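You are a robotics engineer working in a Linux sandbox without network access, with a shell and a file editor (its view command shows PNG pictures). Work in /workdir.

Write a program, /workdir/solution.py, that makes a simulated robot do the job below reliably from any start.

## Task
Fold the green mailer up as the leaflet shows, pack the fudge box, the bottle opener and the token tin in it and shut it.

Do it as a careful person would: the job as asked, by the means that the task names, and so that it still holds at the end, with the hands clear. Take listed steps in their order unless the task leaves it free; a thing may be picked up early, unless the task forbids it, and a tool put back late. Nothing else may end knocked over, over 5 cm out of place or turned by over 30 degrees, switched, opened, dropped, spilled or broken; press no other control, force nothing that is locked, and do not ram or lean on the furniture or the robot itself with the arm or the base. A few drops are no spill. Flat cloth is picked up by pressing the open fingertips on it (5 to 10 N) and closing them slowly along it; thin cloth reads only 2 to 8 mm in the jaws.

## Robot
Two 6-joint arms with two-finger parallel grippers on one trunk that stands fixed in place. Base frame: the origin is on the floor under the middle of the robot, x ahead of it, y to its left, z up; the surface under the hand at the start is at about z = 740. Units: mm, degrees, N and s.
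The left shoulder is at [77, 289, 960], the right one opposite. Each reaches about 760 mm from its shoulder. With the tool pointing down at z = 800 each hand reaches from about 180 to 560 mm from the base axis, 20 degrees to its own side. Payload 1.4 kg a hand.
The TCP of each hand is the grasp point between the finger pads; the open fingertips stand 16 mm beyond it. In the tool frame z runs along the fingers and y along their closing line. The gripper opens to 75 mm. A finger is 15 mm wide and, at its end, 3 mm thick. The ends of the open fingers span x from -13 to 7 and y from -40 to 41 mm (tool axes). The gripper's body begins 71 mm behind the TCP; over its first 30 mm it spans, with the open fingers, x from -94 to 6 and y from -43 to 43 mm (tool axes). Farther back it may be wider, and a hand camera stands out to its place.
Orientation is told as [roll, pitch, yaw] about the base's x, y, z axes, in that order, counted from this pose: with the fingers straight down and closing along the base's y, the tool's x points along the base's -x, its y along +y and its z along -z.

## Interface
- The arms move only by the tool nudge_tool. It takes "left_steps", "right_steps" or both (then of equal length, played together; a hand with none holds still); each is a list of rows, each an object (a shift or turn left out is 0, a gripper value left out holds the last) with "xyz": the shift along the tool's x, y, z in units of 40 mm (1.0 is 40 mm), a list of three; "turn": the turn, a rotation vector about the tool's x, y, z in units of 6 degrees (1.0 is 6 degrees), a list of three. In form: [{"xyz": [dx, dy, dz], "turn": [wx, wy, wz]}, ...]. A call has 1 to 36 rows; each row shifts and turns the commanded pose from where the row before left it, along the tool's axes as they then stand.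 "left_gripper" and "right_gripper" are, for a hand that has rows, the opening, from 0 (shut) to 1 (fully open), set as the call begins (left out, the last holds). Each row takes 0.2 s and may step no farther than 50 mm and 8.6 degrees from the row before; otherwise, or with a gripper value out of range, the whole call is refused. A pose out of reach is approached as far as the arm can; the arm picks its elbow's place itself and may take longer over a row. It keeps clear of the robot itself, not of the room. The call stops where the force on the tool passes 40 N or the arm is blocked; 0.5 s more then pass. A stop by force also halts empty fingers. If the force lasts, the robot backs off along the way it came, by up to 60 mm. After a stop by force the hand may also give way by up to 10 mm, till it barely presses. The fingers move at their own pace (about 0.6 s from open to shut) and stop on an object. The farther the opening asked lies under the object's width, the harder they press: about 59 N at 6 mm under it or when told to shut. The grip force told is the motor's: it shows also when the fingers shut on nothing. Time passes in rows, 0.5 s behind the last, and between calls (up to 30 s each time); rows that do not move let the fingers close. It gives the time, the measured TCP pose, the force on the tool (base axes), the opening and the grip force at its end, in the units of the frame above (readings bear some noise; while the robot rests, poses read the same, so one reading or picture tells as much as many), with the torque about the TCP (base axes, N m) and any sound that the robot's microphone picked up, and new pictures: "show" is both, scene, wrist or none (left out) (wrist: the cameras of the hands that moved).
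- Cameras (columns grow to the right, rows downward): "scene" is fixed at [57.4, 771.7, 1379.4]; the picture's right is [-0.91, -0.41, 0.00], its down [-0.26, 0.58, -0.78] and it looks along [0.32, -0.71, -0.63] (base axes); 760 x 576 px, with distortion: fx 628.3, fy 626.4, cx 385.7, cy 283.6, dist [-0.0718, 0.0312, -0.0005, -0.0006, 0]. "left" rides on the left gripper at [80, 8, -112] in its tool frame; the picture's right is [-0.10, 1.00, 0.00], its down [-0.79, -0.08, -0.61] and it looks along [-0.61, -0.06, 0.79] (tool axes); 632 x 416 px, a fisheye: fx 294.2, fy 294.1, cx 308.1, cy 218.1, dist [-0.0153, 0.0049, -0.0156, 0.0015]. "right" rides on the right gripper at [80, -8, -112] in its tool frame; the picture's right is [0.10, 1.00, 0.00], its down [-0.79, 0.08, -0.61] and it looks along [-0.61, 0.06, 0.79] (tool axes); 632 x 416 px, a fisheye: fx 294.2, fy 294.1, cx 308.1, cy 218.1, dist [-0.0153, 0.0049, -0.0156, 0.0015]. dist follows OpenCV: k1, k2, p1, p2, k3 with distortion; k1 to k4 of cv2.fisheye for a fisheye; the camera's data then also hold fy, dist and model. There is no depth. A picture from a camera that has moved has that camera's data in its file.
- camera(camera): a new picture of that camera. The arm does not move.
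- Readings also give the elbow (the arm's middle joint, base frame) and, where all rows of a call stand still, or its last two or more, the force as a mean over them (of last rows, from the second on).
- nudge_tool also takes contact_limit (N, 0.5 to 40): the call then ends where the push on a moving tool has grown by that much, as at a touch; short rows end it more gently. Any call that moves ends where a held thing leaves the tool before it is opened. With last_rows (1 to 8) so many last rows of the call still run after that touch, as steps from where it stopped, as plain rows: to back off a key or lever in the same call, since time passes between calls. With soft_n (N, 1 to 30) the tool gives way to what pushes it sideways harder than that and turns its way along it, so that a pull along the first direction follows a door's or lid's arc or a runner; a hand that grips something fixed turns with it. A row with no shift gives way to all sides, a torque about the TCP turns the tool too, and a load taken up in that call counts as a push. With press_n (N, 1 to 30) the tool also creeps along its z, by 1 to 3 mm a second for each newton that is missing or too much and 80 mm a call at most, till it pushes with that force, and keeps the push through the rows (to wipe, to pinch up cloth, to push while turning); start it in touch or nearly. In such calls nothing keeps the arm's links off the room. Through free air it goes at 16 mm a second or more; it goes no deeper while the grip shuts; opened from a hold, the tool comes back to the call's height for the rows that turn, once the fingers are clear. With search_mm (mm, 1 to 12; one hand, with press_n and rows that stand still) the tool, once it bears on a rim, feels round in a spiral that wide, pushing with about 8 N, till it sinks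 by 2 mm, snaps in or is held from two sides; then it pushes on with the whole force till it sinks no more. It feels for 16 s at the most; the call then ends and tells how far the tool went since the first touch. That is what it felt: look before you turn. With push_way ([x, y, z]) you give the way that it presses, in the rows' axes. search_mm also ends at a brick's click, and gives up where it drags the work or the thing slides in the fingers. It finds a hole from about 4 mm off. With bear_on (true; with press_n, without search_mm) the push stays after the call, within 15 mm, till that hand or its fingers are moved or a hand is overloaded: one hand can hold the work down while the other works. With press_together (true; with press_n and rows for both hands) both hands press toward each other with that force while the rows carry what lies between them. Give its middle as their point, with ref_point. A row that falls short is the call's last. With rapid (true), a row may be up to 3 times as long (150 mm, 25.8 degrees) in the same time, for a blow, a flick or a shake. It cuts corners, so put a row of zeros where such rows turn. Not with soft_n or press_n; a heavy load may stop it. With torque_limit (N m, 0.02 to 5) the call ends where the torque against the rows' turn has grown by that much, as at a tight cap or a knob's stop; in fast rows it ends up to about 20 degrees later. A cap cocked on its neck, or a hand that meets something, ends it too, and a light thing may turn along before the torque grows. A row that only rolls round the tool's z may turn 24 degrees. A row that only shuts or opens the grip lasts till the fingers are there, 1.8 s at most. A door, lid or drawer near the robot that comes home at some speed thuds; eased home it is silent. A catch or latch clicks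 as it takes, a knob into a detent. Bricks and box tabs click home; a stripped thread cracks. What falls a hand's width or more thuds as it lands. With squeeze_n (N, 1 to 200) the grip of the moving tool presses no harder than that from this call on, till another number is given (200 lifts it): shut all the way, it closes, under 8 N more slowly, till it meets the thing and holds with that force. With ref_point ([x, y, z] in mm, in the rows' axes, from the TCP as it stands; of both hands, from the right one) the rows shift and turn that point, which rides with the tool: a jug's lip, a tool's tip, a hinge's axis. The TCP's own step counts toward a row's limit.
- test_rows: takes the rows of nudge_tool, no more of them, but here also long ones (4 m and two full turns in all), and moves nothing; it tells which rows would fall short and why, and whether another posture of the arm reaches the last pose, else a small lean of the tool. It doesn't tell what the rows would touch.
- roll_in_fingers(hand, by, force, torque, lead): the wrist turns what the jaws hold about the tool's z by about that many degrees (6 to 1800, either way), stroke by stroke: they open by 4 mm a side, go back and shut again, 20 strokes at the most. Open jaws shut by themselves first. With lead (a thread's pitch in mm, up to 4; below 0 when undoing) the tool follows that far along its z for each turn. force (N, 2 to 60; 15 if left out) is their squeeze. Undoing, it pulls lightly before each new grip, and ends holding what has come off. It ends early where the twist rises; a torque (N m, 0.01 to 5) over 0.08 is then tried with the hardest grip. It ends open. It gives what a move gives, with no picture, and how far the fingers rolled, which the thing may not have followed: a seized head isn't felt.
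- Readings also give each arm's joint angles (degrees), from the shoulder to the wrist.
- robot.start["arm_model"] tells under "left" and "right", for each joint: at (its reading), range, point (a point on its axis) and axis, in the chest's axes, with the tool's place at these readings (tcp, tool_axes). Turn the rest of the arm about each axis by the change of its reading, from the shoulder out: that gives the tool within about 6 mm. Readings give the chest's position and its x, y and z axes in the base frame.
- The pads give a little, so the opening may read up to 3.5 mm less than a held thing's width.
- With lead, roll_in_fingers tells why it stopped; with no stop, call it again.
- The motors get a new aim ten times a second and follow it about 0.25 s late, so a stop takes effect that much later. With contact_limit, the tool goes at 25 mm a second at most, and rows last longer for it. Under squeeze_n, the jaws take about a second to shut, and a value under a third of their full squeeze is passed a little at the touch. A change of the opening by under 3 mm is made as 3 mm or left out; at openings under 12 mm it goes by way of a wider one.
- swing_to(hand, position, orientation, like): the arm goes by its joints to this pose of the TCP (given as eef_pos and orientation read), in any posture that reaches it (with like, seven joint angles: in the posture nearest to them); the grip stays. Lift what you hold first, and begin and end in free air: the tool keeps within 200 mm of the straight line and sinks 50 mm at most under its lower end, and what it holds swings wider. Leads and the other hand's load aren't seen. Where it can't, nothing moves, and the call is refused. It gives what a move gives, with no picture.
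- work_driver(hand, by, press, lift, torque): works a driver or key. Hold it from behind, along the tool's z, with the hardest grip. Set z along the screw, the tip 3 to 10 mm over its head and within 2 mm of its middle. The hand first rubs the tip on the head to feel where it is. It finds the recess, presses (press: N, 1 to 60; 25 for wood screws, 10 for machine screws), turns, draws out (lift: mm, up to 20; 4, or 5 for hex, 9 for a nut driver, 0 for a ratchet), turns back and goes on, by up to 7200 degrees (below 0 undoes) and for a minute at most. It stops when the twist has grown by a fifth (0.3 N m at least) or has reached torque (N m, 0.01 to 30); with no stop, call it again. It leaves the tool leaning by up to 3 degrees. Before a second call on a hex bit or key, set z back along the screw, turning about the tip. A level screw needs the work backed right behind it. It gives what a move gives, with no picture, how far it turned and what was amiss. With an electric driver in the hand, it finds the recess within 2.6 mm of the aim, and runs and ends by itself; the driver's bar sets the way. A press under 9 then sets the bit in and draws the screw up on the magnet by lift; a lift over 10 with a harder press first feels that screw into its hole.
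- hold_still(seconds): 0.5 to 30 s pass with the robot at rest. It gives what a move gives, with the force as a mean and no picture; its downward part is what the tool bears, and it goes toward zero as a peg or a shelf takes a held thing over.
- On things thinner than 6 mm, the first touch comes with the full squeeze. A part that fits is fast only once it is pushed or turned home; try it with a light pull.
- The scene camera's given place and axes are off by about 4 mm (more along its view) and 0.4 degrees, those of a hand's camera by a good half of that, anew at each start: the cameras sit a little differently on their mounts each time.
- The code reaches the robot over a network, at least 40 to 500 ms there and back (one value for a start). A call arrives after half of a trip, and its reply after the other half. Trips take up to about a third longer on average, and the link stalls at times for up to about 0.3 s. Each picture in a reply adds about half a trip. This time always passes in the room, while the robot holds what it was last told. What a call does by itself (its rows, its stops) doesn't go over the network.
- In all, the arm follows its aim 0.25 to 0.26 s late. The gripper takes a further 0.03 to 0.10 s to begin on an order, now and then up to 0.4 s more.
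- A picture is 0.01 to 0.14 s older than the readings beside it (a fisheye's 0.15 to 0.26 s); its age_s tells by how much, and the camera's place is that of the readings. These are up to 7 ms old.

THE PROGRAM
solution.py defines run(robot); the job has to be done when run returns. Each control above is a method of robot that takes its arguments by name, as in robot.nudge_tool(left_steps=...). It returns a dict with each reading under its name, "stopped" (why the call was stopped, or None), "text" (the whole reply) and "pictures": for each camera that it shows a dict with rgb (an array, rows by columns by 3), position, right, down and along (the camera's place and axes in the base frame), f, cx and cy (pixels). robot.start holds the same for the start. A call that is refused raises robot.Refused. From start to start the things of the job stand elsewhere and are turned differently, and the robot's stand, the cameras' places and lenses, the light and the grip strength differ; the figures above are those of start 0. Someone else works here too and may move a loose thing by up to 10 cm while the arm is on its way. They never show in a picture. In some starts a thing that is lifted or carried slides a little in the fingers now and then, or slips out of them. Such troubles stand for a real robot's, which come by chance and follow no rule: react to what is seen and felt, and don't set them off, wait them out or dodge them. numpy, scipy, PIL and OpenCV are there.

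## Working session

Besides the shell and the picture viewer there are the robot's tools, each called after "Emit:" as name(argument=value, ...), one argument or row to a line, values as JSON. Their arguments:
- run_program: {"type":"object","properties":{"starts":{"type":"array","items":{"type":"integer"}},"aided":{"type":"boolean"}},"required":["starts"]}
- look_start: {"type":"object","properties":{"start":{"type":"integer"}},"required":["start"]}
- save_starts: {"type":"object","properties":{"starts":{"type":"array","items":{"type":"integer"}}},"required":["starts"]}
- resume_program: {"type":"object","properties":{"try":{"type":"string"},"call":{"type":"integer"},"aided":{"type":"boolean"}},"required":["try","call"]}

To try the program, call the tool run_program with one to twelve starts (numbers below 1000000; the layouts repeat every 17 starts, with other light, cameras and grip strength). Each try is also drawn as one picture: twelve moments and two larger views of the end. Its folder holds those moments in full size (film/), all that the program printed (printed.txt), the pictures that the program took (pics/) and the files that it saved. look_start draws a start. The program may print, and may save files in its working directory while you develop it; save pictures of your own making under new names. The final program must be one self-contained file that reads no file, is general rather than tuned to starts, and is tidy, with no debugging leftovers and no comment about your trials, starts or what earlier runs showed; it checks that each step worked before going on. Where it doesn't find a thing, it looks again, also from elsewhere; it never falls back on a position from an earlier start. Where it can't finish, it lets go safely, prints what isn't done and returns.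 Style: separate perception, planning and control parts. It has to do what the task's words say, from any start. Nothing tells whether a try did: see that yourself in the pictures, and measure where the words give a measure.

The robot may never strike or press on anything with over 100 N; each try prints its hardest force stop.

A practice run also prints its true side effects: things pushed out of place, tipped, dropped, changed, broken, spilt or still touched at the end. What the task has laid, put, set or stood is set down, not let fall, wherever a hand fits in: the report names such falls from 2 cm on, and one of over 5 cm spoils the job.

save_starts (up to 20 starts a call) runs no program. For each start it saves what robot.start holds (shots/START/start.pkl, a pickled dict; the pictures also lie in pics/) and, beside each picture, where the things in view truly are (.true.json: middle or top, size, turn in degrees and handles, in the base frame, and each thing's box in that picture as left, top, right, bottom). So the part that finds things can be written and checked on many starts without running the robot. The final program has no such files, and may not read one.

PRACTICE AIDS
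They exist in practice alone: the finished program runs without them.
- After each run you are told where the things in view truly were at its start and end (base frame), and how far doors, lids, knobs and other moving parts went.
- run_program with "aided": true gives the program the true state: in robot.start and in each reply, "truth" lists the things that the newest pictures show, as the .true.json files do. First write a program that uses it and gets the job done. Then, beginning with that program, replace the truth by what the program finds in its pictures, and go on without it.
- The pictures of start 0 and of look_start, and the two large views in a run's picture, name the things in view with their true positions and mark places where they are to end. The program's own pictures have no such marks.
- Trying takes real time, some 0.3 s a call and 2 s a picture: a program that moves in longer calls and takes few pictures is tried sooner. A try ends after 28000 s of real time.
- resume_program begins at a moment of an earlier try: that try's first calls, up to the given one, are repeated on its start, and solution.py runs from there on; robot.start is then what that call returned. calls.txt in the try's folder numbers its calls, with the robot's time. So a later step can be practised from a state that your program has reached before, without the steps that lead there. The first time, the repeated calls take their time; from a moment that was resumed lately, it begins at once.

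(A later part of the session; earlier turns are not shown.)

```bash
cd /workdir; ./sg 054_start102 13 99 "M,lid" | cut -c1-220 | head -80; grep -n "STOP\|TROUBLE\|^aside\|^approach\|^spot [a-z]" runs/054_start102/log.txt | cut -c1-220 | tail -60
```

```text
== 13 pack the token tin 806.0
aside token tin [338 -228] True
approach token tin 0.26 [-3 -3 0 0 0 0]
spot token tin 0.26 [190 -228] 0.0
spot token tin 0.3 [585 -620] 0.0
spot token tin 0.4 [537 -626] 0.0
spot token tin 0.33 [195 -225] 0.0
spot token tin 0.18 [619 -634] 0.0
spot token tin 0.47 [192 -220] 0.0
spot token tin 0.62 [193 -227] 0.0
842.7 SEEN [418.7 0] -88.9 
   ERR [0.5 1 0.6] {'Lt': [90 94] 'Li': [90 86] 'Rt': [90 94] 'Ri': [90 86]}
aside token tin [338 -228] True
approach token tin 0.26 [-3 -1 0 0 0 0]
spot token tin 0.26 [190 -228] 0.0
spot token tin 0.28 [584 -613] 0.0
spot token tin 0.52 [195 -226] 0.0
spot token tin 0.14 [324 -272] 0.0
spot token tin 0.15 [633 -652] 0.0
spot token tin 0.41 [194 -216] 0.0
spot token tin 0.33 [533 -620] 0.0
TROUBLE the token tin is not found
879.8 SEEN [418.1 0.4] -88.9 
   ERR [-0.1 1.4 0.6] {'Lt': [90 94] 'Li': [90 86] 'Rt': [90 94] 'Ri': [90 86]}
aside token tin [338 -228] True
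approach token tin 0.19 [-3 -1 0 0 0 0]
spot token tin 0.18 [190 -228] 0.0
spot token tin 0.22 [581 -615] 0.0
spot token tin 0.38 [537 -626] 0.0
spot token tin 0.15 [168 -222] 0.0
spot token tin 0.16 [618 -634] 0.0
spot token tin 0.31 [197 -216] 0.0
spot token tin 0.53 [195 -226] 0.0
TROUBLE the token tin is not found
916.8 SEEN [418.5 0] -88.8 
   ERR [0.3 1 0.7] {'Lt': [90 94] 'Li': [90 86] 'Rt': [90 94] 'Ri': [90 86]}
aside token tin [338 -228] True
approach token tin 0.28 [-2 0 0 0 0 0]
spot token tin 0.28 [191 -228] 0.0
spot token tin 0.3 [577 -620] 0.0
spot token tin 0.38 [536 -623] 0.0
spot token tin 0.33 [195 -225] 0.0
spot token tin 0.18 [621 -645] 0.0
spot token tin 0.4 [191 -216] 0.0
spot token tin 0.55 [194 -226] 0.0
953.8 SEEN [418.2 -0.1] -88.9 
   ERR [0 0.9 0.6] {'Lt': [90 94] 'Li': [90 86] 'Rt': [90 94] 'Ri': [90 86]}
aside token tin [338 -228] True
approach token tin 0.2 [-3 -1 0 0 0 0]
spot token tin 0.2 [191 -227] 0.0
spot token tin 0.3 [584 -618] 0.0
spot token tin 0.37 [538 -624] 0.0
spot token tin 0.14 [328 274] 0.0
spot token tin 0.19 [625 -631] 0.0
spot token tin 0.39 [192 -216] 0.0
spot token tin 0.55 [194 -226] 0.0
990.7 SEEN [418.1 0.3] -88.9 
   ERR [-0.1 1.3 0.6] {'Lt': [90 94] 'Li': [90 86] 'Rt': [90 94] 'Ri': [90 86]}
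aside token tin [338 -228] True
approach token tin 0.25 [-3 -1 0 0 0 0]
spot token tin 0.25 [191 -227] 0.0
spot token tin 0.3 [585 -619] 0.0
spot token tin 0.61 [195 -226] 0.0
1005.8 SEEN [418.8 1.2] -88.5 
   ERR [0.6 2.2 1] {'Lt': [90 94] 'Li': [90 86] 'Rt': [90 94] 'Ri': [90 86]}
aside token tin [338 -228] True
approach token tin 0.27 [-5 -2 0 0 0 0]
spot token tin 0.27 [190 -228] 0.0
spot token tin 0.29 [583 -615] 0.0
spot token tin 0.63 [196 -227] 0.0
1021.1 SEEN [418.9 0.5] -88.8 
   ERR [0.6 1.4 0.7] {'Lt': [90 94] 'Li': [90 86] 'Rt': [90 94] 'Ri': [90 86]}
aside token tin [338 -228] True
approach token tin 0.29 [-5 0 0 0 0 0]
spot token tin 0.28 [191 -227] 0.0
spot token tin 0.23 [587 -616] 0.0
spot token tin 0.53 [195 -227] 0.0
spot token tin 0.14 [326 -273] 0.0
spot token tin 0.22 [631 -637] 0.0
spot token tin 0.41 [195 -216] 0.0
365:spot token tin 0.47 [192.0, -220.0] 0.0
366:spot token tin 0.62 [193.0, -227.0] 0.0
370:aside token tin [338.0, -228.0] True
371:approach token tin 0.26 [-3.0, -1.0, 0.0, 0.0, 0.0, 0.0]
372:spot token tin 0.26 [190.0, -228.0] 0.0
373:spot token tin 0.28 [584.0, -613.0] 0.0
374:spot token tin 0.52 [195.0, -226.0] 0.0
375:spot token tin 0.14 [324.0, -272.0] 0.0
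376:spot token tin 0.15 [633.0, -652.0] 0.0
377:spot token tin 0.41 [194.0, -216.0] 0.0
378:spot token tin 0.33 [533.0, -620.0] 0.0
379:TROUBLE the token tin is not found
383:aside token tin [338.0, -228.0] True
384:approach token tin 0.19 [-3.0, -1.0, 0.0, 0.0, 0.0, 0.0]
385:spot token tin 0.18 [190.0, -228.0] 0.0
386:spot token tin 0.22 [581.0, -615.0] 0.0
387:spot token tin 0.38 [537.0, -626.0] 0.0
388:spot token tin 0.15 [168.0, -222.0] 0.0
389:spot token tin 0.16 [618.0, -634.0] 0.0
390:spot token tin 0.31 [197.0, -216.0] 0.0
391:spot token tin 0.53 [195.0, -226.0] 0.0
392:TROUBLE the token tin is not found
396:aside token tin [338.0, -228.0] True
397:approach token tin 0.28 [-2.0, 0.0, 0.0, 0.0, 0.0, 0.0]
398:spot token tin 0.28 [191.0, -228.0] 0.0
399:spot token tin 0.3 [577.0, -620.0] 0.0
400:spot token tin 0.38 [536.0, -623.0] 0.0
401:spot token tin 0.33 [195.0, -225.0] 0.0
402:spot token tin 0.18 [621.0, -645.0] 0.0
403:spot token tin 0.4 [191.0, -216.0] 0.0
404:spot token tin 0.55 [194.0, -226.0] 0.0
408:aside token tin [338.0, -228.0] True
409:approach token tin 0.2 [-3.0, -1.0, 0.0, 0.0, 0.0, 0.0]
410:spot token tin 0.2 [191.0, -227.0] 0.0
411:spot token tin 0.3 [584.0, -618.0] 0.0
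412:spot token tin 0.37 [538.0, -624.0] 0.0
413:spot token tin 0.14 [328.0, 274.0] 0.0
414:spot token tin 0.19 [625.0, -631.0] 0.0
415:spot token tin 0.39 [192.0, -216.0] 0.0
416:spot token tin 0.55 [194.0, -226.0] 0.0
420:aside token tin [338.0, -228.0] True
421:approach token tin 0.25 [-3.0, -1.0, 0.0, 0.0, 0.0, 0.0]
422:spot token tin 0.25 [191.0, -227.0] 0.0
423:spot token tin 0.3 [585.0, -619.0] 0.0
424:spot token tin 0.61 [195.0, -226.0] 0.0
428:aside token tin [338.0, -228.0] True
429:approach token tin 0.27 [-5.0, -2.0, 0.0, 0.0, 0.0, 0.0]
430:spot token tin 0.27 [190.0, -228.0] 0.0
431:spot token tin 0.29 [583.0, -615.0] 0.0
432:spot token tin 0.63 [196.0, -227.0] 0.0
436:aside token tin [338.0, -228.0] True
437:approach token tin 0.29 [-5.0, 0.0, 0.0, 0.0, 0.0, 0.0]
438:spot token tin 0.28 [191.0, -227.0] 0.0
439:spot token tin 0.23 [587.0, -616.0] 0.0
440:spot token tin 0.53 [195.0, -227.0] 0.0
441:spot token tin 0.14 [326.0, -273.0] 0.0
442:spot token tin 0.22 [631.0, -637.0] 0.0
443:spot token tin 0.41 [195.0, -216.0] 0.0
444:spot token tin 0.45 [193.0, -212.0] 0.0
445:TROUBLE the token tin is not found
```

```bash
cd /workdir; wc -l src/*; cat src/f_scout.py
```

```text
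   103 src/a_geom.py
    77 src/b_kin.py
    89 src/c_cam.py
    84 src/d_mailer.py
    49 src/d_things.py
   250 src/e_see.py
   283 src/f_ctl.py
   129 src/f_plan.py
   124 src/f_scout.py
   768 src/g_job.py
  1956 total


# ======================================================================
# Control: looking around
# ======================================================================

# The left hand's x, y, z, yaw and lean; the right hand mirrors it.
STAND_BACK, OVERHEAD = (370, 230, 960, 0, 0), (490, 210, 980, -45, -15)
LOOKOUTS = [(300, 380, 950, 0, 0), (330, 400, 950, -85, 0), (440, 330, 940, 40, 0), (420, 200, 960, -50, 0), (290, 300, 950, -30, 0)]
# Around the blank: x, y, z, yaw and lean.
SIGHTING_POSES = [(20, 30, 160, -20, -20, 10), (40, 60, 110, -50, -20, 20), (-40, 90, 90, 20, 0, 30), (60, -40, 80, -70, -30, 10),
                  (0, -40, 130, 0, -35, -10), (-70, 20, 70, -100, -20, 15), (50, 110, 70, 40, -20, 10), (20, 0, 90, -35, -30, -10)]
SURE = 0.55   # a match at least this good is the item


class Scout:
    """What is known of the table, the mailer and the items, and the moves that find it out."""

    def __init__(self, rig):
        self.rig = rig
        self.items = things_to_pack()
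        self.box = self.table = None
        self.angles = dict.fromkeys(CREASES, 0.0)

    def go_to(self, lookout, *arms, opening=0):
        x, y, z, yaw, lean = lookout
        arms = arms or self.rig.arms
        goals = {arm: hand([x, arm.outward * y, z], arm.outward * yaw, (lean, 0)) for arm in arms}
        self.rig.travel(goals, grips=dict.fromkeys(arms, opening))
        for arm in arms:
            if np.abs(arm.aim_q - arm.q).max() > 3:
                log("ASTRAY", arm.name, arm.aim_q - arm.q)
                self.rig.anchor(arm)
                self.rig.travel({arm: goals[arm]})

    def sight(self, arm):
        """Look at the flat blank and learn from it how the arm errs. view.camera is None if it is not seen."""
        view = self.rig.look(arm)
        tips = finger_tips(view, arm.nominal_mount)
        if tips is not None:
            arm.tips.append(tips)
            arm.mount = fit_mount(view, arm.nominal_mount, np.median(arm.tips, 0))
        view.camera = sight_blank(view, self.box)
        if view.camera is not None:
            if self.box is None:
                self.box = laid_flat(view.pose @ inv(view.camera))
            log(arm.name, "off", gap(self.box @ view.camera, view.pose), len(arm.tips))
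            arm.sightings.append((view.q, view.camera))
            self.box = calibrate(self.rig.arms, self.box)
        return view

    def sight_from(self, lookout):
        self.go_to(lookout, opening=75)
        return [self.sight(arm) for arm in self.rig.arms]

    def sight_closely(self, arm):
        s, (x, y) = arm.outward, (400, 0) if self.box is None else self.box[:2, 3]
        middle = np.array([np.clip(x, 380, 450), s * np.clip(s * y / 2, 0, 80), TABLE_Z])
        self.go_to(LOOKOUTS[0], *[other for other in self.rig.arms if other is not arm], opening=75)
        views = []
        for x, y, z, yaw, ahead, aside in SIGHTING_POSES:
            self.rig.travel({arm: hand(middle + [x, s * y, z], s * yaw, (ahead, s * aside))}, speed=170, rest=3)
            views.append(self.sight(arm))
        self.go_to(STAND_BACK, arm, opening=75)
        return views

    def survey(self):
        """Find the blank, calibrate the arms on it, and find the table's edges and the items."""
        arms = self.rig.arms
        for _ in range(3):
            self.box = None
            for arm in arms:
                arm.sightings = []
            first = self.sight_from(LOOKOUTS[0]) + self.sight_from(STAND_BACK)
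            close = [view for arm in arms for view in self.sight_closely(arm)]
            last = self.sight_from(STAND_BACK)
            views = first + close + last
            for view in views:
                view.pose = view.arm.camera_at(view.q)
            moves = [np.linalg.norm(gap(view.pose @ inv(view.camera), self.box)[:3]) for view in views if view.camera is not None]
            log("moves", moves)
            if min(len(arm.sightings) for arm in arms) >= 6 and sorted(moves)[-2] < 6:
                break
        else:
            raise Trouble("the flat mailer is not found, or it does not lie still")
        self.table = Table(views)
        for item in self.items:
            if not self.spot(item, first + last):
                self.search(item)

    def spot(self, item, views):
        """Look for an item all over the table."""
        matches = [find_item(view, item, flat_pose(450, 0, 0), (350, 640)) for view in views]
        score, pose = max(matches, key=lambda match: match[0] - (self.table.room(match[1][:3, 3]) < -60))
        log("spot", item.name, score, pose[:2, 3], yaw_of(pose))
        if score > SURE:
            item.pose = pose
        return score > SURE

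    def search(self, item):
        for lookout in [STAND_BACK] + LOOKOUTS:
            self.go_to(lookout)
            if self.spot(item, [self.rig.look(arm) for arm in self.rig.arms]):
                return
        raise Trouble(f"the {item.name} is not found")

    def measure(self, views, changes, most=0.25):
        """Take the mailer's pose and crease angles from views; False if they do not fit well enough."""
        found = measure_mailer(views, self.box, self.angles, changes, most)
        if found:
            self.box, self.angles = found
        return bool(found)

    def locate(self, changes):
        """Stand back and measure the mailer; while it fits badly, look from elsewhere too."""
        views = []
        for lookout, most in ((STAND_BACK, 0.11), (OVERHEAD, 0.2), (LOOKOUTS[-1], 0.27), (LOOKOUTS[0], 0.33)):
            self.go_to(lookout)
            views = views[-2:] + [self.rig.look(arm) for arm in self.rig.arms]
            if self.measure(views, changes, most):
                if lookout != STAND_BACK:
                    self.go_to(STAND_BACK)
                return
        raise Trouble("the mailer is not found")
```

```bash
cd /workdir; sed -n 1,400p src/g_job.py
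```

```text
# ======================================================================
# Control: the steps of the job
# ======================================================================

TABLE_FRICTION = 0.55
PIN = 18
CLOSING_POSE = flat_pose(430, 0, -90)
BEHIND_BOX, BESIDE_BOX = hand([-10, 65, 42], 192, (48, 14)), hand([165, 75, 70], 170, (45, -5))


def wall_force(angle, lever=52, width=190):
    """The push that holds a crease at this angle."""
    return 2.26 * width * np.radians(0.45 * angle + 5.5) / lever


def on_tuck(lid, tuck, lever, height):
    return on_panel("tuck", {"back": 89, "lid": lid, "tuck": tuck}, [0, 236.7 + lever, height])


def straddle(width, tilt, height, out=0):
    """Fingers astride the side wall, with the outer one's tip at this height and this far from the wall."""
    toe = np.array([100.5 + out, -10, height])
    return turn_about(toe, [0, tilt, 0]) @ hand(toe - [width / 2, 0, 0], 90, (0, -28))


Load = namedtuple("Load", "arm item grip")
# changes: the crease angles that the action is meant to leave; first: a stage that has to hold before each try
Stage = namedtuple("Stage", "name action changes done tries first", defaults=[None])


class Job(Scout):
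    def __init__(self, rig):
        super().__init__(rig)
        self.locked = set()   # the sides whose tabs were heard to lock

    def arm_at(self, side):
        """The arm on the robot's left (-1) or right (1)."""
        return self.rig.left if side == LEFT else self.rig.right

    def lift(self, *arms, by=60):
        """Straight up; the fingers part first, so that nothing clings to them."""
        self.rig.move({arm: shift(0, 0, by) @ arm.goal for arm in arms}, grips={arm: max(arm.width, 14) for arm in arms}, wait=3)

    def come_down(self, poses, height=70, **options):
        """From above along the fingers, and slowly for the last bit."""
        self.rig.move({arm: [shift(*p[:3, 2] * z / p[2, 2]) @ p for z in (height, 15)] for arm, p in poses.items()},
                      speed=180, rest=2, **options)
        self.rig.move({arm: shift(0, 0, 2) @ p for arm, p in poses.items()}, speed=40)

    def turn_sideways(self):
        """Press a fingertip of each hand on the blank and slide it on toward its sideways pose."""
        rig, boxes = self.rig, turning_way(self.box, self.table)
        stages = int(np.abs(gap(boxes[1:], boxes[:-1])[:, 5].sum()) / 62) + 1
        boxes = boxes[np.linspace(0, (len(boxes) - 1) / stages, 7).round().astype(int)]
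        ways = {}
        for arm, spot in zip(rig.arms, drag_spots(boxes, self.table)):
            track = np.array([apply(box, spot) for box in boxes])
            ways[arm] = hand(track, -30 * arm.outward, arm.easy_lean(track) + [0, 12 if arm is rig.left else -20])
            log("spot", spot)
        rig.travel({arm: shift(0, 0, 110) @ way[0] for arm, way in ways.items()}, grips=dict.fromkeys(ways, 0), rest=0)
        self.come_down({arm: way[0] for arm, way in ways.items()})
        reach = {arm: np.linalg.norm(way[-1, :3, 3] - way[0, :3, 3]) for arm, way in ways.items()}
        press = {arm: 5 + 8 * reach[arm] / max(reach.values()) for arm in ways}   # the pivot rubs less if it is pressed lightly
        rig.press({arm: -press[arm] * UP for arm in ways})
        trim = {arm: np.zeros(3) for arm in ways}
        pushes = {arm: press[arm] * (TABLE_FRICTION * unit(np.diff(way[:, :3, 3], axis=0)) - UP) for arm, way in ways.items()}
        for part in ([0, 1], [2, 3], [4, 5], [5], [5]):
            rig.move({arm: way[1:][part] for arm, way in ways.items()}, speed=70, push={arm: pushes[arm][part] + trim[arm] for arm in ways})
            for arm in ways:
                trim[arm] = np.clip(trim[arm] + 0.15 * gap(arm.goal, arm.pose)[:3] * [1, 1, 0], -5, 5)
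                note(f"slid {np.round(trim[arm], 1)}", arm, Bench(np.eye(4)))
        rig.move({arm: shift(0, 0, 6) @ arm.pose for arm in ways}, speed=40)
        self.lift(*ways)
        self.box = boxes[-1]

    def pinch_up(self, arm, bench, edge, out, span, yaw, lean, squeeze=8, tilts=(26, 38)):
        """Raise a flat flap a little: one pad takes its edge, the other stands on the card behind its crease."""
        rig = self.rig
        edge, out = np.array([*edge, 0.0]), np.array([*out, 0.0])
        axis, heel = np.cross(out, UP), edge - span * out + BOARD * UP

        def stance(width, tilt, back=0):
            return bench.place(turn_about(heel, tilt * axis) @ hand(heel + (width / 2 - back) * out, yaw, bench.slack * lean))

        above = stance(75, -2, (75 - span) * 0.4)
        rig.move({arm: [shift(0, 0, z) @ above for z in (60, 12)]}, grips={arm: 75}, rest=2, squeeze_n=squeeze)
        rig.settle(arm)
        rig.move({arm: above}, speed=30, rest=0)
        rig.press({arm: -5 * UP}, 0.3)
        note("landed", arm, bench)
        rig.grip({arm: span})
        note("gathered", arm, bench)
        heel += ((bench.tip(arm) - heel) @ out - span / 2) * out
        rig.move({arm: stance(span, -2)}, push={arm: -6 * UP}, rest=0)
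        rig.press({arm: bench.wrench(-18 * UP, -8 * out)}, 0.6)
        on_heel = bench.wrench(-18 * UP - 3 * out, -span / 2 * out)
        for top in tilts:
            rig.grip({arm: span - 6})
            note("shut", arm, bench)
            rig.move({arm: [stance(span, t) for t in np.linspace(0, top, 4)[1:]]}, push={arm: on_heel}, speed=150)
            note("tilted", arm, bench)
            if top < tilts[-1]:
                rig.move({arm: [stance(75, top), stance(75, top / 2), stance(75, 0)]}, grips={arm: 75}, speed=100,
                         push={arm: bench.wrench(-18 * UP, -25 * out)})
                note("again", arm, bench)
                rig.move({arm: stance(span, 0)}, push={arm: bench.wrench(-18 * UP, -25 * out)}, rest=0)
        rig.grip({arm: 75}, squeeze_n=200)
        rig.move({arm: shift(*bench.vector(25 * out + 60 * UP)) @ arm.goal}, speed=100)
        note("pinched", arm, bench)

    def sweep(self, worker, poses, forces, holder, stand, speed=60, rest=1):
        """One hand pushes along poses while the other pins the base against that push."""
        forces = np.zeros((len(poses), 3)) + forces
        self.rig.move({worker: poses, holder: [stand] * len(poses)}, speed=speed, rest=rest,
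                             push={worker: forces, holder: forces * [-1, -1, 0] - PIN * UP})

    def drive(self, worker, poses, forces, holder, stand, bench, stride=2, gain=0.15):
        """Sweep in short stretches, and push harder or softer by how far the hand lags after each."""
        extra = aside = 0
        for first in range(0, len(poses), stride):
            part = slice(first, first + stride)
            ways = unit(forces[part])
            self.sweep(worker, poses[part], forces[part] + extra * ways + aside * bench.vector([1, 0, 0]), holder, stand, 70)
            note(f"drive {extra:.1f} {aside:.1f}", worker, bench)
            lag = gap(worker.goal, worker.pose)[:3]
            extra = np.clip(extra + gain * lag @ ways[-1], -2, 9)
            aside = np.clip(aside + 0.1 * lag @ bench.vector([1, 0, 0]), -3, 3)

    def push_wall(self, name, angles, bench, worker, grip, holder, stand, along=0, rest=3):
        """Push a long wall through these angles, near its top."""
        def tip(angle):
            return on_panel(name, {name: angle}, [along, np.sign(PANELS[name][1][1]) * 111, -3.2])

        forces = [wall_force(a) * unit(tip(a + 1) - tip(a - 1)) if a > before else np.zeros(3)
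                  for a, before in zip(angles, [2 * angles[0] - angles[1], *angles])]
        self.sweep(worker, bench.hand([tip(a) for a in angles], *grip), bench.vector(forces), holder, stand, 70, rest)
        note("pushed", worker, bench)

    def flatten(self, name, bench, worker, grips, holder, stand, along=0):
        """Press a long wall that leans far in almost flat, so that it springs back to upright."""
        def tip(angle):
            return on_panel(name, {name: angle}, [along, np.sign(PANELS[name][1][1]) * 112, -2])

        angles = np.array([148, 154, 160, 160, 160, 160])
        forces = [(wall_force(a) + 0.3 * (a - 138)) * unit(tip(a + 1) - tip(a - 1)) for a in angles]
        self.drive(worker, bench.hand([tip(a) for a in angles], *grips), bench.vector(forces), holder, stand, bench, 1, 0.4)

    def dwell(self, seconds=5):
        """A crease that is held for some seconds springs back less."""
        self.rig.take(self.rig.robot.hold_still(seconds=seconds))
        note("held")

    def sideways_bench(self):
        """With +x toward the robot; also the arms by the front wall and by the lid."""
        return Bench(self.box, -1, np.clip((self.box[0, 3] - 345) / 75, 0.1, 1)), self.rig.right, self.rig.left

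    def loosen_front(self):
        bench, arm, _ = self.sideways_bench()
        self.pinch_up(arm, bench, (30, -121.8), (0, -1), 67, 180, (22, 0))

    def loosen_tuck(self):
        bench, _, arm = self.sideways_bench()
        self.pinch_up(arm, bench, (0, 294.4), (0, 1), 65, 180, (22, 0))

    def fold_back(self):
        bench, holder, worker = self.sideways_bench()
        grip, stand = (180, (8, 52)), bench.hand([12, -32, 2], 180, (12, -52))
        self.come_down({worker: bench.hand([0, 307, 3], *grip), holder: stand}, 50, grips={worker: 0, holder: 0})
        self.rig.press({holder: -PIN * UP})
        self.sweep(worker, bench.hand([[0, 307, 5], [0, 282, 5]], *grip), bench.vector([0, -1, 0]), holder, stand, 40, 2)
        note("under", worker, bench)
        tips = [on_panel("tuck", {"back": 42 * t, "lid": 18 * t, "tuck": 15 + 10 * t}, [0, 294.4, -3.2])
                - 14 * unit([0, 0.7, 1]) for t in np.linspace(0.15, 1, 7)]
        self.sweep(worker, bench.hand(tips, *grip), 0, holder, stand, 80)
        note("raised", worker, bench)
        tips = [on_panel("lid", {"back": b, "lid": l}, [0, y, -3.2]) for b, l, y in ((52, 18, 215), (60, 14, 170), (68, 8, 130))]
        self.sweep(worker, bench.hand(tips, *grip), bench.vector([[0, -1, 0.5], [0, -2.5, 0.5], [0, -4, 1]]), holder, stand, 80)
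        note("slid", worker, bench)
        self.push_wall("back", np.linspace(75, 140, 6), bench, worker, grip, holder, stand, rest=0)
        self.flatten("back", bench, worker, (180, (8, 40)), holder, stand)
        self.push_wall("back", [140, 120, 100, 85, 70], bench, worker, grip, holder, stand, rest=0)
        self.rig.move({worker: bench.hand([0, 130, 50], *grip), holder: holder.goal @ shift(0, 0, -45)}, grips={holder: 14}, wait=4, speed=60)
        note("holder up", holder, bench)
        self.rig.move({holder: shift(*bench.vector([0, -65, 50])) @ holder.goal})
        note("holder off", holder, bench)

    def fold_front(self):
        bench, worker, stop = self.sideways_bench()
        stand = bench.hand([30, 65, 0], 180, (10, 45))
        # wall angle, lean of the hand, the fingertips' y and z, force along y and z
        way = np.array([[19, 16, -136, 5, 0, 0], [19, 16, -120, 5, 4, 0], [27, 13, -118, 11, 6, 0],
                        [36, 10, -115, 17, 6, 0], [48, 6, -108, 25, 6, 0], [60, 3, -98, 32, 6, -0.5],
                        [75, 0, -83, 39, 6, -1], [90, 0, -67, 44, 6, -1.5], [105, 0, -49, 48, 7, -2],
                        [118, 10, -35, 47, 7.5, -3], [130, 20, -27, 42, 7.5, -5], [141, 28, -20, 35, 7.5, -7]])
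        poses = bench.hand(np.column_stack([30 + 0 * way[:, 0], way[:, 2:4]]), 180, np.column_stack([15 + 0 * way[:, 0], -way[:, 1]]))
        forces = bench.vector(np.column_stack([0 * way[:, 0], way[:, 4:]]))
        self.come_down({worker: poses[0], stop: stand}, 45, grips={worker: 0, stop: 0})
        self.rig.press({stop: -PIN * UP})
        self.drive(worker, poses[1:], forces[1:], stop, stand, bench)
        self.flatten("front", bench, worker, (180, (15, -28)), stop, stand, 30)
        self.push_wall("front", [140, 120, 100, 85, 70], bench, worker, (180, (15, -25)), stop, stand, 30, 0)
        self.rig.move({worker: bench.hand([30, -130, 110], 180, (15, -20)), stop: shift(*bench.vector([0, 90, 70])) @ stop.goal}, wait=2)

    def grip_card(self, *arms, **options):
        self.rig.grip(dict.fromkeys(arms, 0), **options)
        if not all(1 < arm.width < 5 for arm in arms):
            raise Trouble("the fingers missed the card")

    def turn_square(self):
        """Take the mailer by its front wall and turn it on toward its square pose."""
        rig = self.rig
        arm, way = plan_turn([rig.right, rig.left], self.box, square_pose(self.table))
        rig.travel({arm: shift(0, 0, 85) @ way[0]}, grips={arm: 50}, rest=0)
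        rig.move({arm: [shift(0, 0, 40) @ way[0], way[0]]}, speed=120, rest=2)
        self.grip_card(arm)
        note("gripped", arm, Bench(self.box))
        in_hand = inv(arm.pose) @ self.box
        rig.move({arm: way}, speed=120, rest=2)
        self.box = laid_flat(arm.pose @ in_hand)
        rig.grip({arm: 40})
        self.lift(arm, by=80)

    def pin_base(self, side):
        """The other arm pins the mailer at its far end, while the arm on this side works."""
        holder, far = self.arm_at(-side), Bench(self.box, -side)
        stand = far.hand([44, -15, 2], 84, (13, -25))
        self.rig.move({holder: shift(0, 0, 110) @ stand}, grips={holder: 0}, speed=200, rest=0)
        self.come_down({holder: stand}, 40)
        self.rig.press({holder: -PIN * UP})
        note("pinned", holder, far)
        return holder, stand

    def fold_ears(self, side):
        bench, worker = Bench(self.box, side), self.arm_at(side)
        self.rig.move({worker: bench.hand([200, -10, 110], 35, (30, -10))}, grips={worker: 0})
        holder, stand = self.pin_base(side)
        # ear angle, the hand's yaw and lean
        back_grips = [[-58, 62, 41, 0], [0, 55, 42, -8], [22, 45, 39, -20], [45, 35, 32, -30], [90, 22, 21, -40], [147, 20, 20, -40]]
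        front_grips = [[-58, 20, 25, -15], [90, 20, 22, -5], [140, 20, 27, 0]]
        for wall, way, grips in (("back", 1, np.array(back_grips)), ("front", -1, np.array(front_grips))):
            if self.angles[wall + " ear", side] > 70:
                continue
            ear = wall + " ear", 1

            def tip(angle, lever=33):
                height = np.interp(angle, [-60, 0, 45], [24, 20, 15]) if wall == "back" else 15
                return on_panel(ear, {wall: 88, ear: angle}, [95 + lever, way * (59 + height), -6])

            def pose(angle, lever=33):
                yaw, *lean = [np.interp(angle, grips[:, 0], column) for column in grips.T[1:]]
                return bench.hand(tip(angle, lever), yaw, lean)

            start, around = pose(-60, 44), np.array([[75, -35, 45], [55, 18, 15], [12, 18, 4], [0, 3, 0]]) * [1, way, 1]
            for part, speed in ((around[:2], 140), (around[2:], 80)):
                self.sweep(worker, [shift(*bench.vector(v)) @ start for v in part], 0, holder, stand, speed, 0)
            note("behind", worker, bench)
            angles = [-30, 0, 22, 45, 68, 90, 110, 127, grips[-1, 0]]
            forces = bench.vector([wall_force(a + 25, 40, 36) * unit((tip(a + 1) - tip(a - 1)) * [1, 1, 0]) for a in angles])
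            self.steer({worker: [pose(a) for a in angles], holder: [stand] * len(angles)},
                       {worker: forces, holder: -forces - PIN * UP}, bench)
            self.dwell(3)
            back = [pose(a) for a in (120, 85, 48)]
            self.sweep(worker, back + [shift(*bench.vector([55, -25 * way, 45])) @ back[-1]], 0, holder, stand, 130, 0)
            note("let go", worker, bench)
        self.lift(holder, by=110)

    def right_walls(self, side, walls):
        """Pinch an ear and draw it down to the floor and a little up again; that stands its wall upright."""
        rig, arm, bench = self.rig, self.arm_at(side), Bench(self.box, side)
        holder, _ = self.pin_base(side)
        for wall in walls:
            inward = np.array([1, -1 if wall == "back" else 1, 1])
            hold = bench.hand([96, -29, 42] * inward, 90, (0, -46 if wall == "back" else -27))
            rig.travel({arm: shift(*bench.vector([30, 0, 0])) @ hold @ shift(0, 0, -90)}, grips={arm: 40}, rest=0)
            self.come_down({arm: hold}, 45)
            self.grip_card(arm, squeeze_n=8)
            note("ear held", arm, bench)
            rig.move({arm: shift(*bench.vector([-1, 7, -5.5] * inward)) @ hold}, push={arm: bench.vector([0, 1.5, -3] * inward)}, speed=30)
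            rig.press({arm: bench.vector([0, 3, -8] * inward)}, 0.6)
            note("ear down", arm, bench)
            rig.move({arm: shift(*bench.vector([0, -2.2, 1.6] * inward)) @ arm.pose}, rest=2)
            rig.settle(arm)
            note("ear up", arm, bench)
            rig.move({arm: [arm.goal @ shift(0, 0, -z) for z in (20, 75)]}, grips={arm: 36}, wait=4, squeeze_n=200)
            note("ear free", arm, bench)
        self.lift(holder, by=110)

    def raise_side(self, side):
        """Tip the mailer by its front wall, so that a finger gets under the flat side, and lift that side."""
        rig, worker, holder = self.rig, self.arm_at(side), self.arm_at(-side)
        outer, top, inner = (("outer", 1), ("top", 1), ("inner", 1))
        bench, far, lean = Bench(self.box, side), Bench(self.box, -side), (48, -8)
        hold = hand([35, -61, 44], 180, (8, -2))
        rig.travel({holder: far.place(shift(0, 0, 75) @ hold), worker: bench.hand([255, -15, 110], 90, lean)},
                   grips={holder: 45, worker: 0}, rest=0)
        rig.move({holder: [far.place(shift(0, 0, z) @ hold) for z in (40, 0)],
                  worker: bench.hand([[255, -15, z] for z in (60, 25)], 90, lean)}, rest=2)
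        self.grip_card(holder)
        in_hand = inv(holder.pose) @ self.box
        rig.move({holder: far.place(turn_about([98, 0, 0], [0, 8, 0]) @ hold)}, push={holder: 1.0 * UP}, speed=60)
        note("tipped", holder, far)
        rig.move({worker: bench.hand([[245, -15, 9], [216, -15, 9]], 90, lean)}, speed=60)
        note("under", worker, bench)
        rig.move({holder: far.place(hold)}, speed=60)
        self.box = laid_flat(holder.pose @ in_hand)
        bench = Bench(self.box, side)
        rig.grip({holder: 30})
        note("down", holder, far)
        self.lift(holder, by=50)
        holder, stand = self.pin_base(side)
        tips = [on_panel(inner, {outer: 45 * t, top: 17 * t, inner: 15 * t}, [228.7, -15, -3.2])
                - 13 * unit([0.6, 0, 1]) for t in np.linspace(0.25, 1, 5)]
        self.sweep(worker, bench.hand(tips + [[125, -15, 75]], 90, lean), bench.vector([-1, 0, 0.5]), holder, stand, 70)
        note("raised", worker, bench)
        rig.grip({worker: 47})
        return holder, stand

    def reach_around_side(self, side):
        """Take a side that is half rolled between the open fingers."""
        worker, bench = self.arm_at(side), Bench(self.box, side)
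        self.rig.travel({worker: bench.place(straddle(47, 48, 100, 85))}, grips={worker: 47})
        holder, stand = self.pin_base(side)
        self.sweep(worker, bench.place([straddle(47, 48, *spot) for spot in ((55, 75), (37, 52), (45, 25))]), 0, holder, stand, 80)
        note("around", worker, bench)
        return holder, stand

    def roll_over(self, bench, worker, holder, stand):
        """The open fingers stand the outer wall up and roll the rest over it."""
        def go(stages, push, speed):
            self.sweep(worker, bench.place([straddle(47, *stage) for stage in stages]), bench.vector(push), holder, stand, speed, 2)
            note(f"rolling {push[0]:.1f}", worker, bench)

        go([(48, 53, 8)], [-2, 0, 0], 80)
        go([(32, 53, 2), (18, 54)], [-1, 0, -1.5], 80)
        push = np.array([-1, 0, -2.0])
        for stage in ((12, 52), (5, 44), (0, 33)):
            push[0] += 0.25 * (gap(worker.goal, worker.pose)[:3] @ bench.vector([1, 0, 0]))
            go([stage], push, 60)
            push += [-0.7, 0, -0.7]
        self.rig.move({worker: bench.place(straddle(28, -3, 20))}, push={worker: bench.vector([-2, 0, -4])}, speed=40, grips={worker: 28})
        note("near", worker, bench)

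    def lock_tabs(self, side):
        """Squeeze the double wall and draw it down till its tabs click."""
        rig, worker, bench, clicks = self.rig, self.arm_at(side), Bench(self.box, side), self.rig.clicks

        def go(tilt, height, push=(0, 0, 0), **options):
            rig.move({worker: bench.place(straddle(11, tilt, height))}, push={worker: bench.vector(push)}, **options)

        for force in (18, 23, 23):
            go(0, 25, (-1, 0, 0), speed=30, grips={worker: 0}, rest=3)
            note("shut", worker, bench)
            if not 6 < worker.width < 12:
                raise Trouble("the side wall is not between the fingers")
            bench = Bench(bench.frame @ shift(bench.tip(worker)[0] - 95, 0, 0) @ np.diag([side, 1, 1, 1]), side)
            try:
                go(-5, 23, -8 * UP, speed=30, grips={worker: 0}, squeeze_n=force - 2)
                note("tilt", worker, bench)
                go(-3, 15, -force * UP, speed=15)
                note("dragged", worker, bench)
                rig.move({worker: worker.pose}, rest=0)
            finally:
                if rig.clicks > clicks:
                    self.locked.add(side)
            go(0, 27, grips={worker: 45 if side in self.locked else 15}, wait=2, rest=0, squeeze_n=200)
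            note("open", worker, bench)
            if side in self.locked:
                break
        go(3, 82, grips={worker: 45})
        if side in self.locked:
            self.press_home(worker, bench)

    def press_home(self, arm, bench):
        """Press on the top of a rolled side; if the fingertips slide off it, aim a little to the other side."""
        rig, spot = self.rig, np.array([91.0, -10, 65])
        for _ in range(3):
            top = bench.hand(spot, 48, (4, -25))
            rig.move({arm: [shift(0, 0, z) @ top for z in (20, 9)]}, grips={arm: 0}, rest=2)
            rig.settle(arm)
            rig.move({arm: top}, speed=30)
            rig.press({arm: -15 * UP})
            note("pressed", arm, bench)
            x, _, z = bench.tip(arm)
            if z > 58:
                return
            spot[0] += 4 * np.sign(95 - x)
            rig.move({arm: shift(0, 0, 85 - z) @ arm.pose})

    def roll_side(self, side):
        half_rolled = self.angles["outer", side] > 30
        if -side not in self.locked:
            self.right_walls(-side, ["back", "front"] if half_rolled else ["back"])
        holder, stand = self.reach_around_side(side) if half_rolled else self.raise_side(side)
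        try:
            self.roll_over(Bench(self.box, side), self.arm_at(side), holder, stand)
            self.lock_tabs(side)
        finally:
            if side in self.locked:
```

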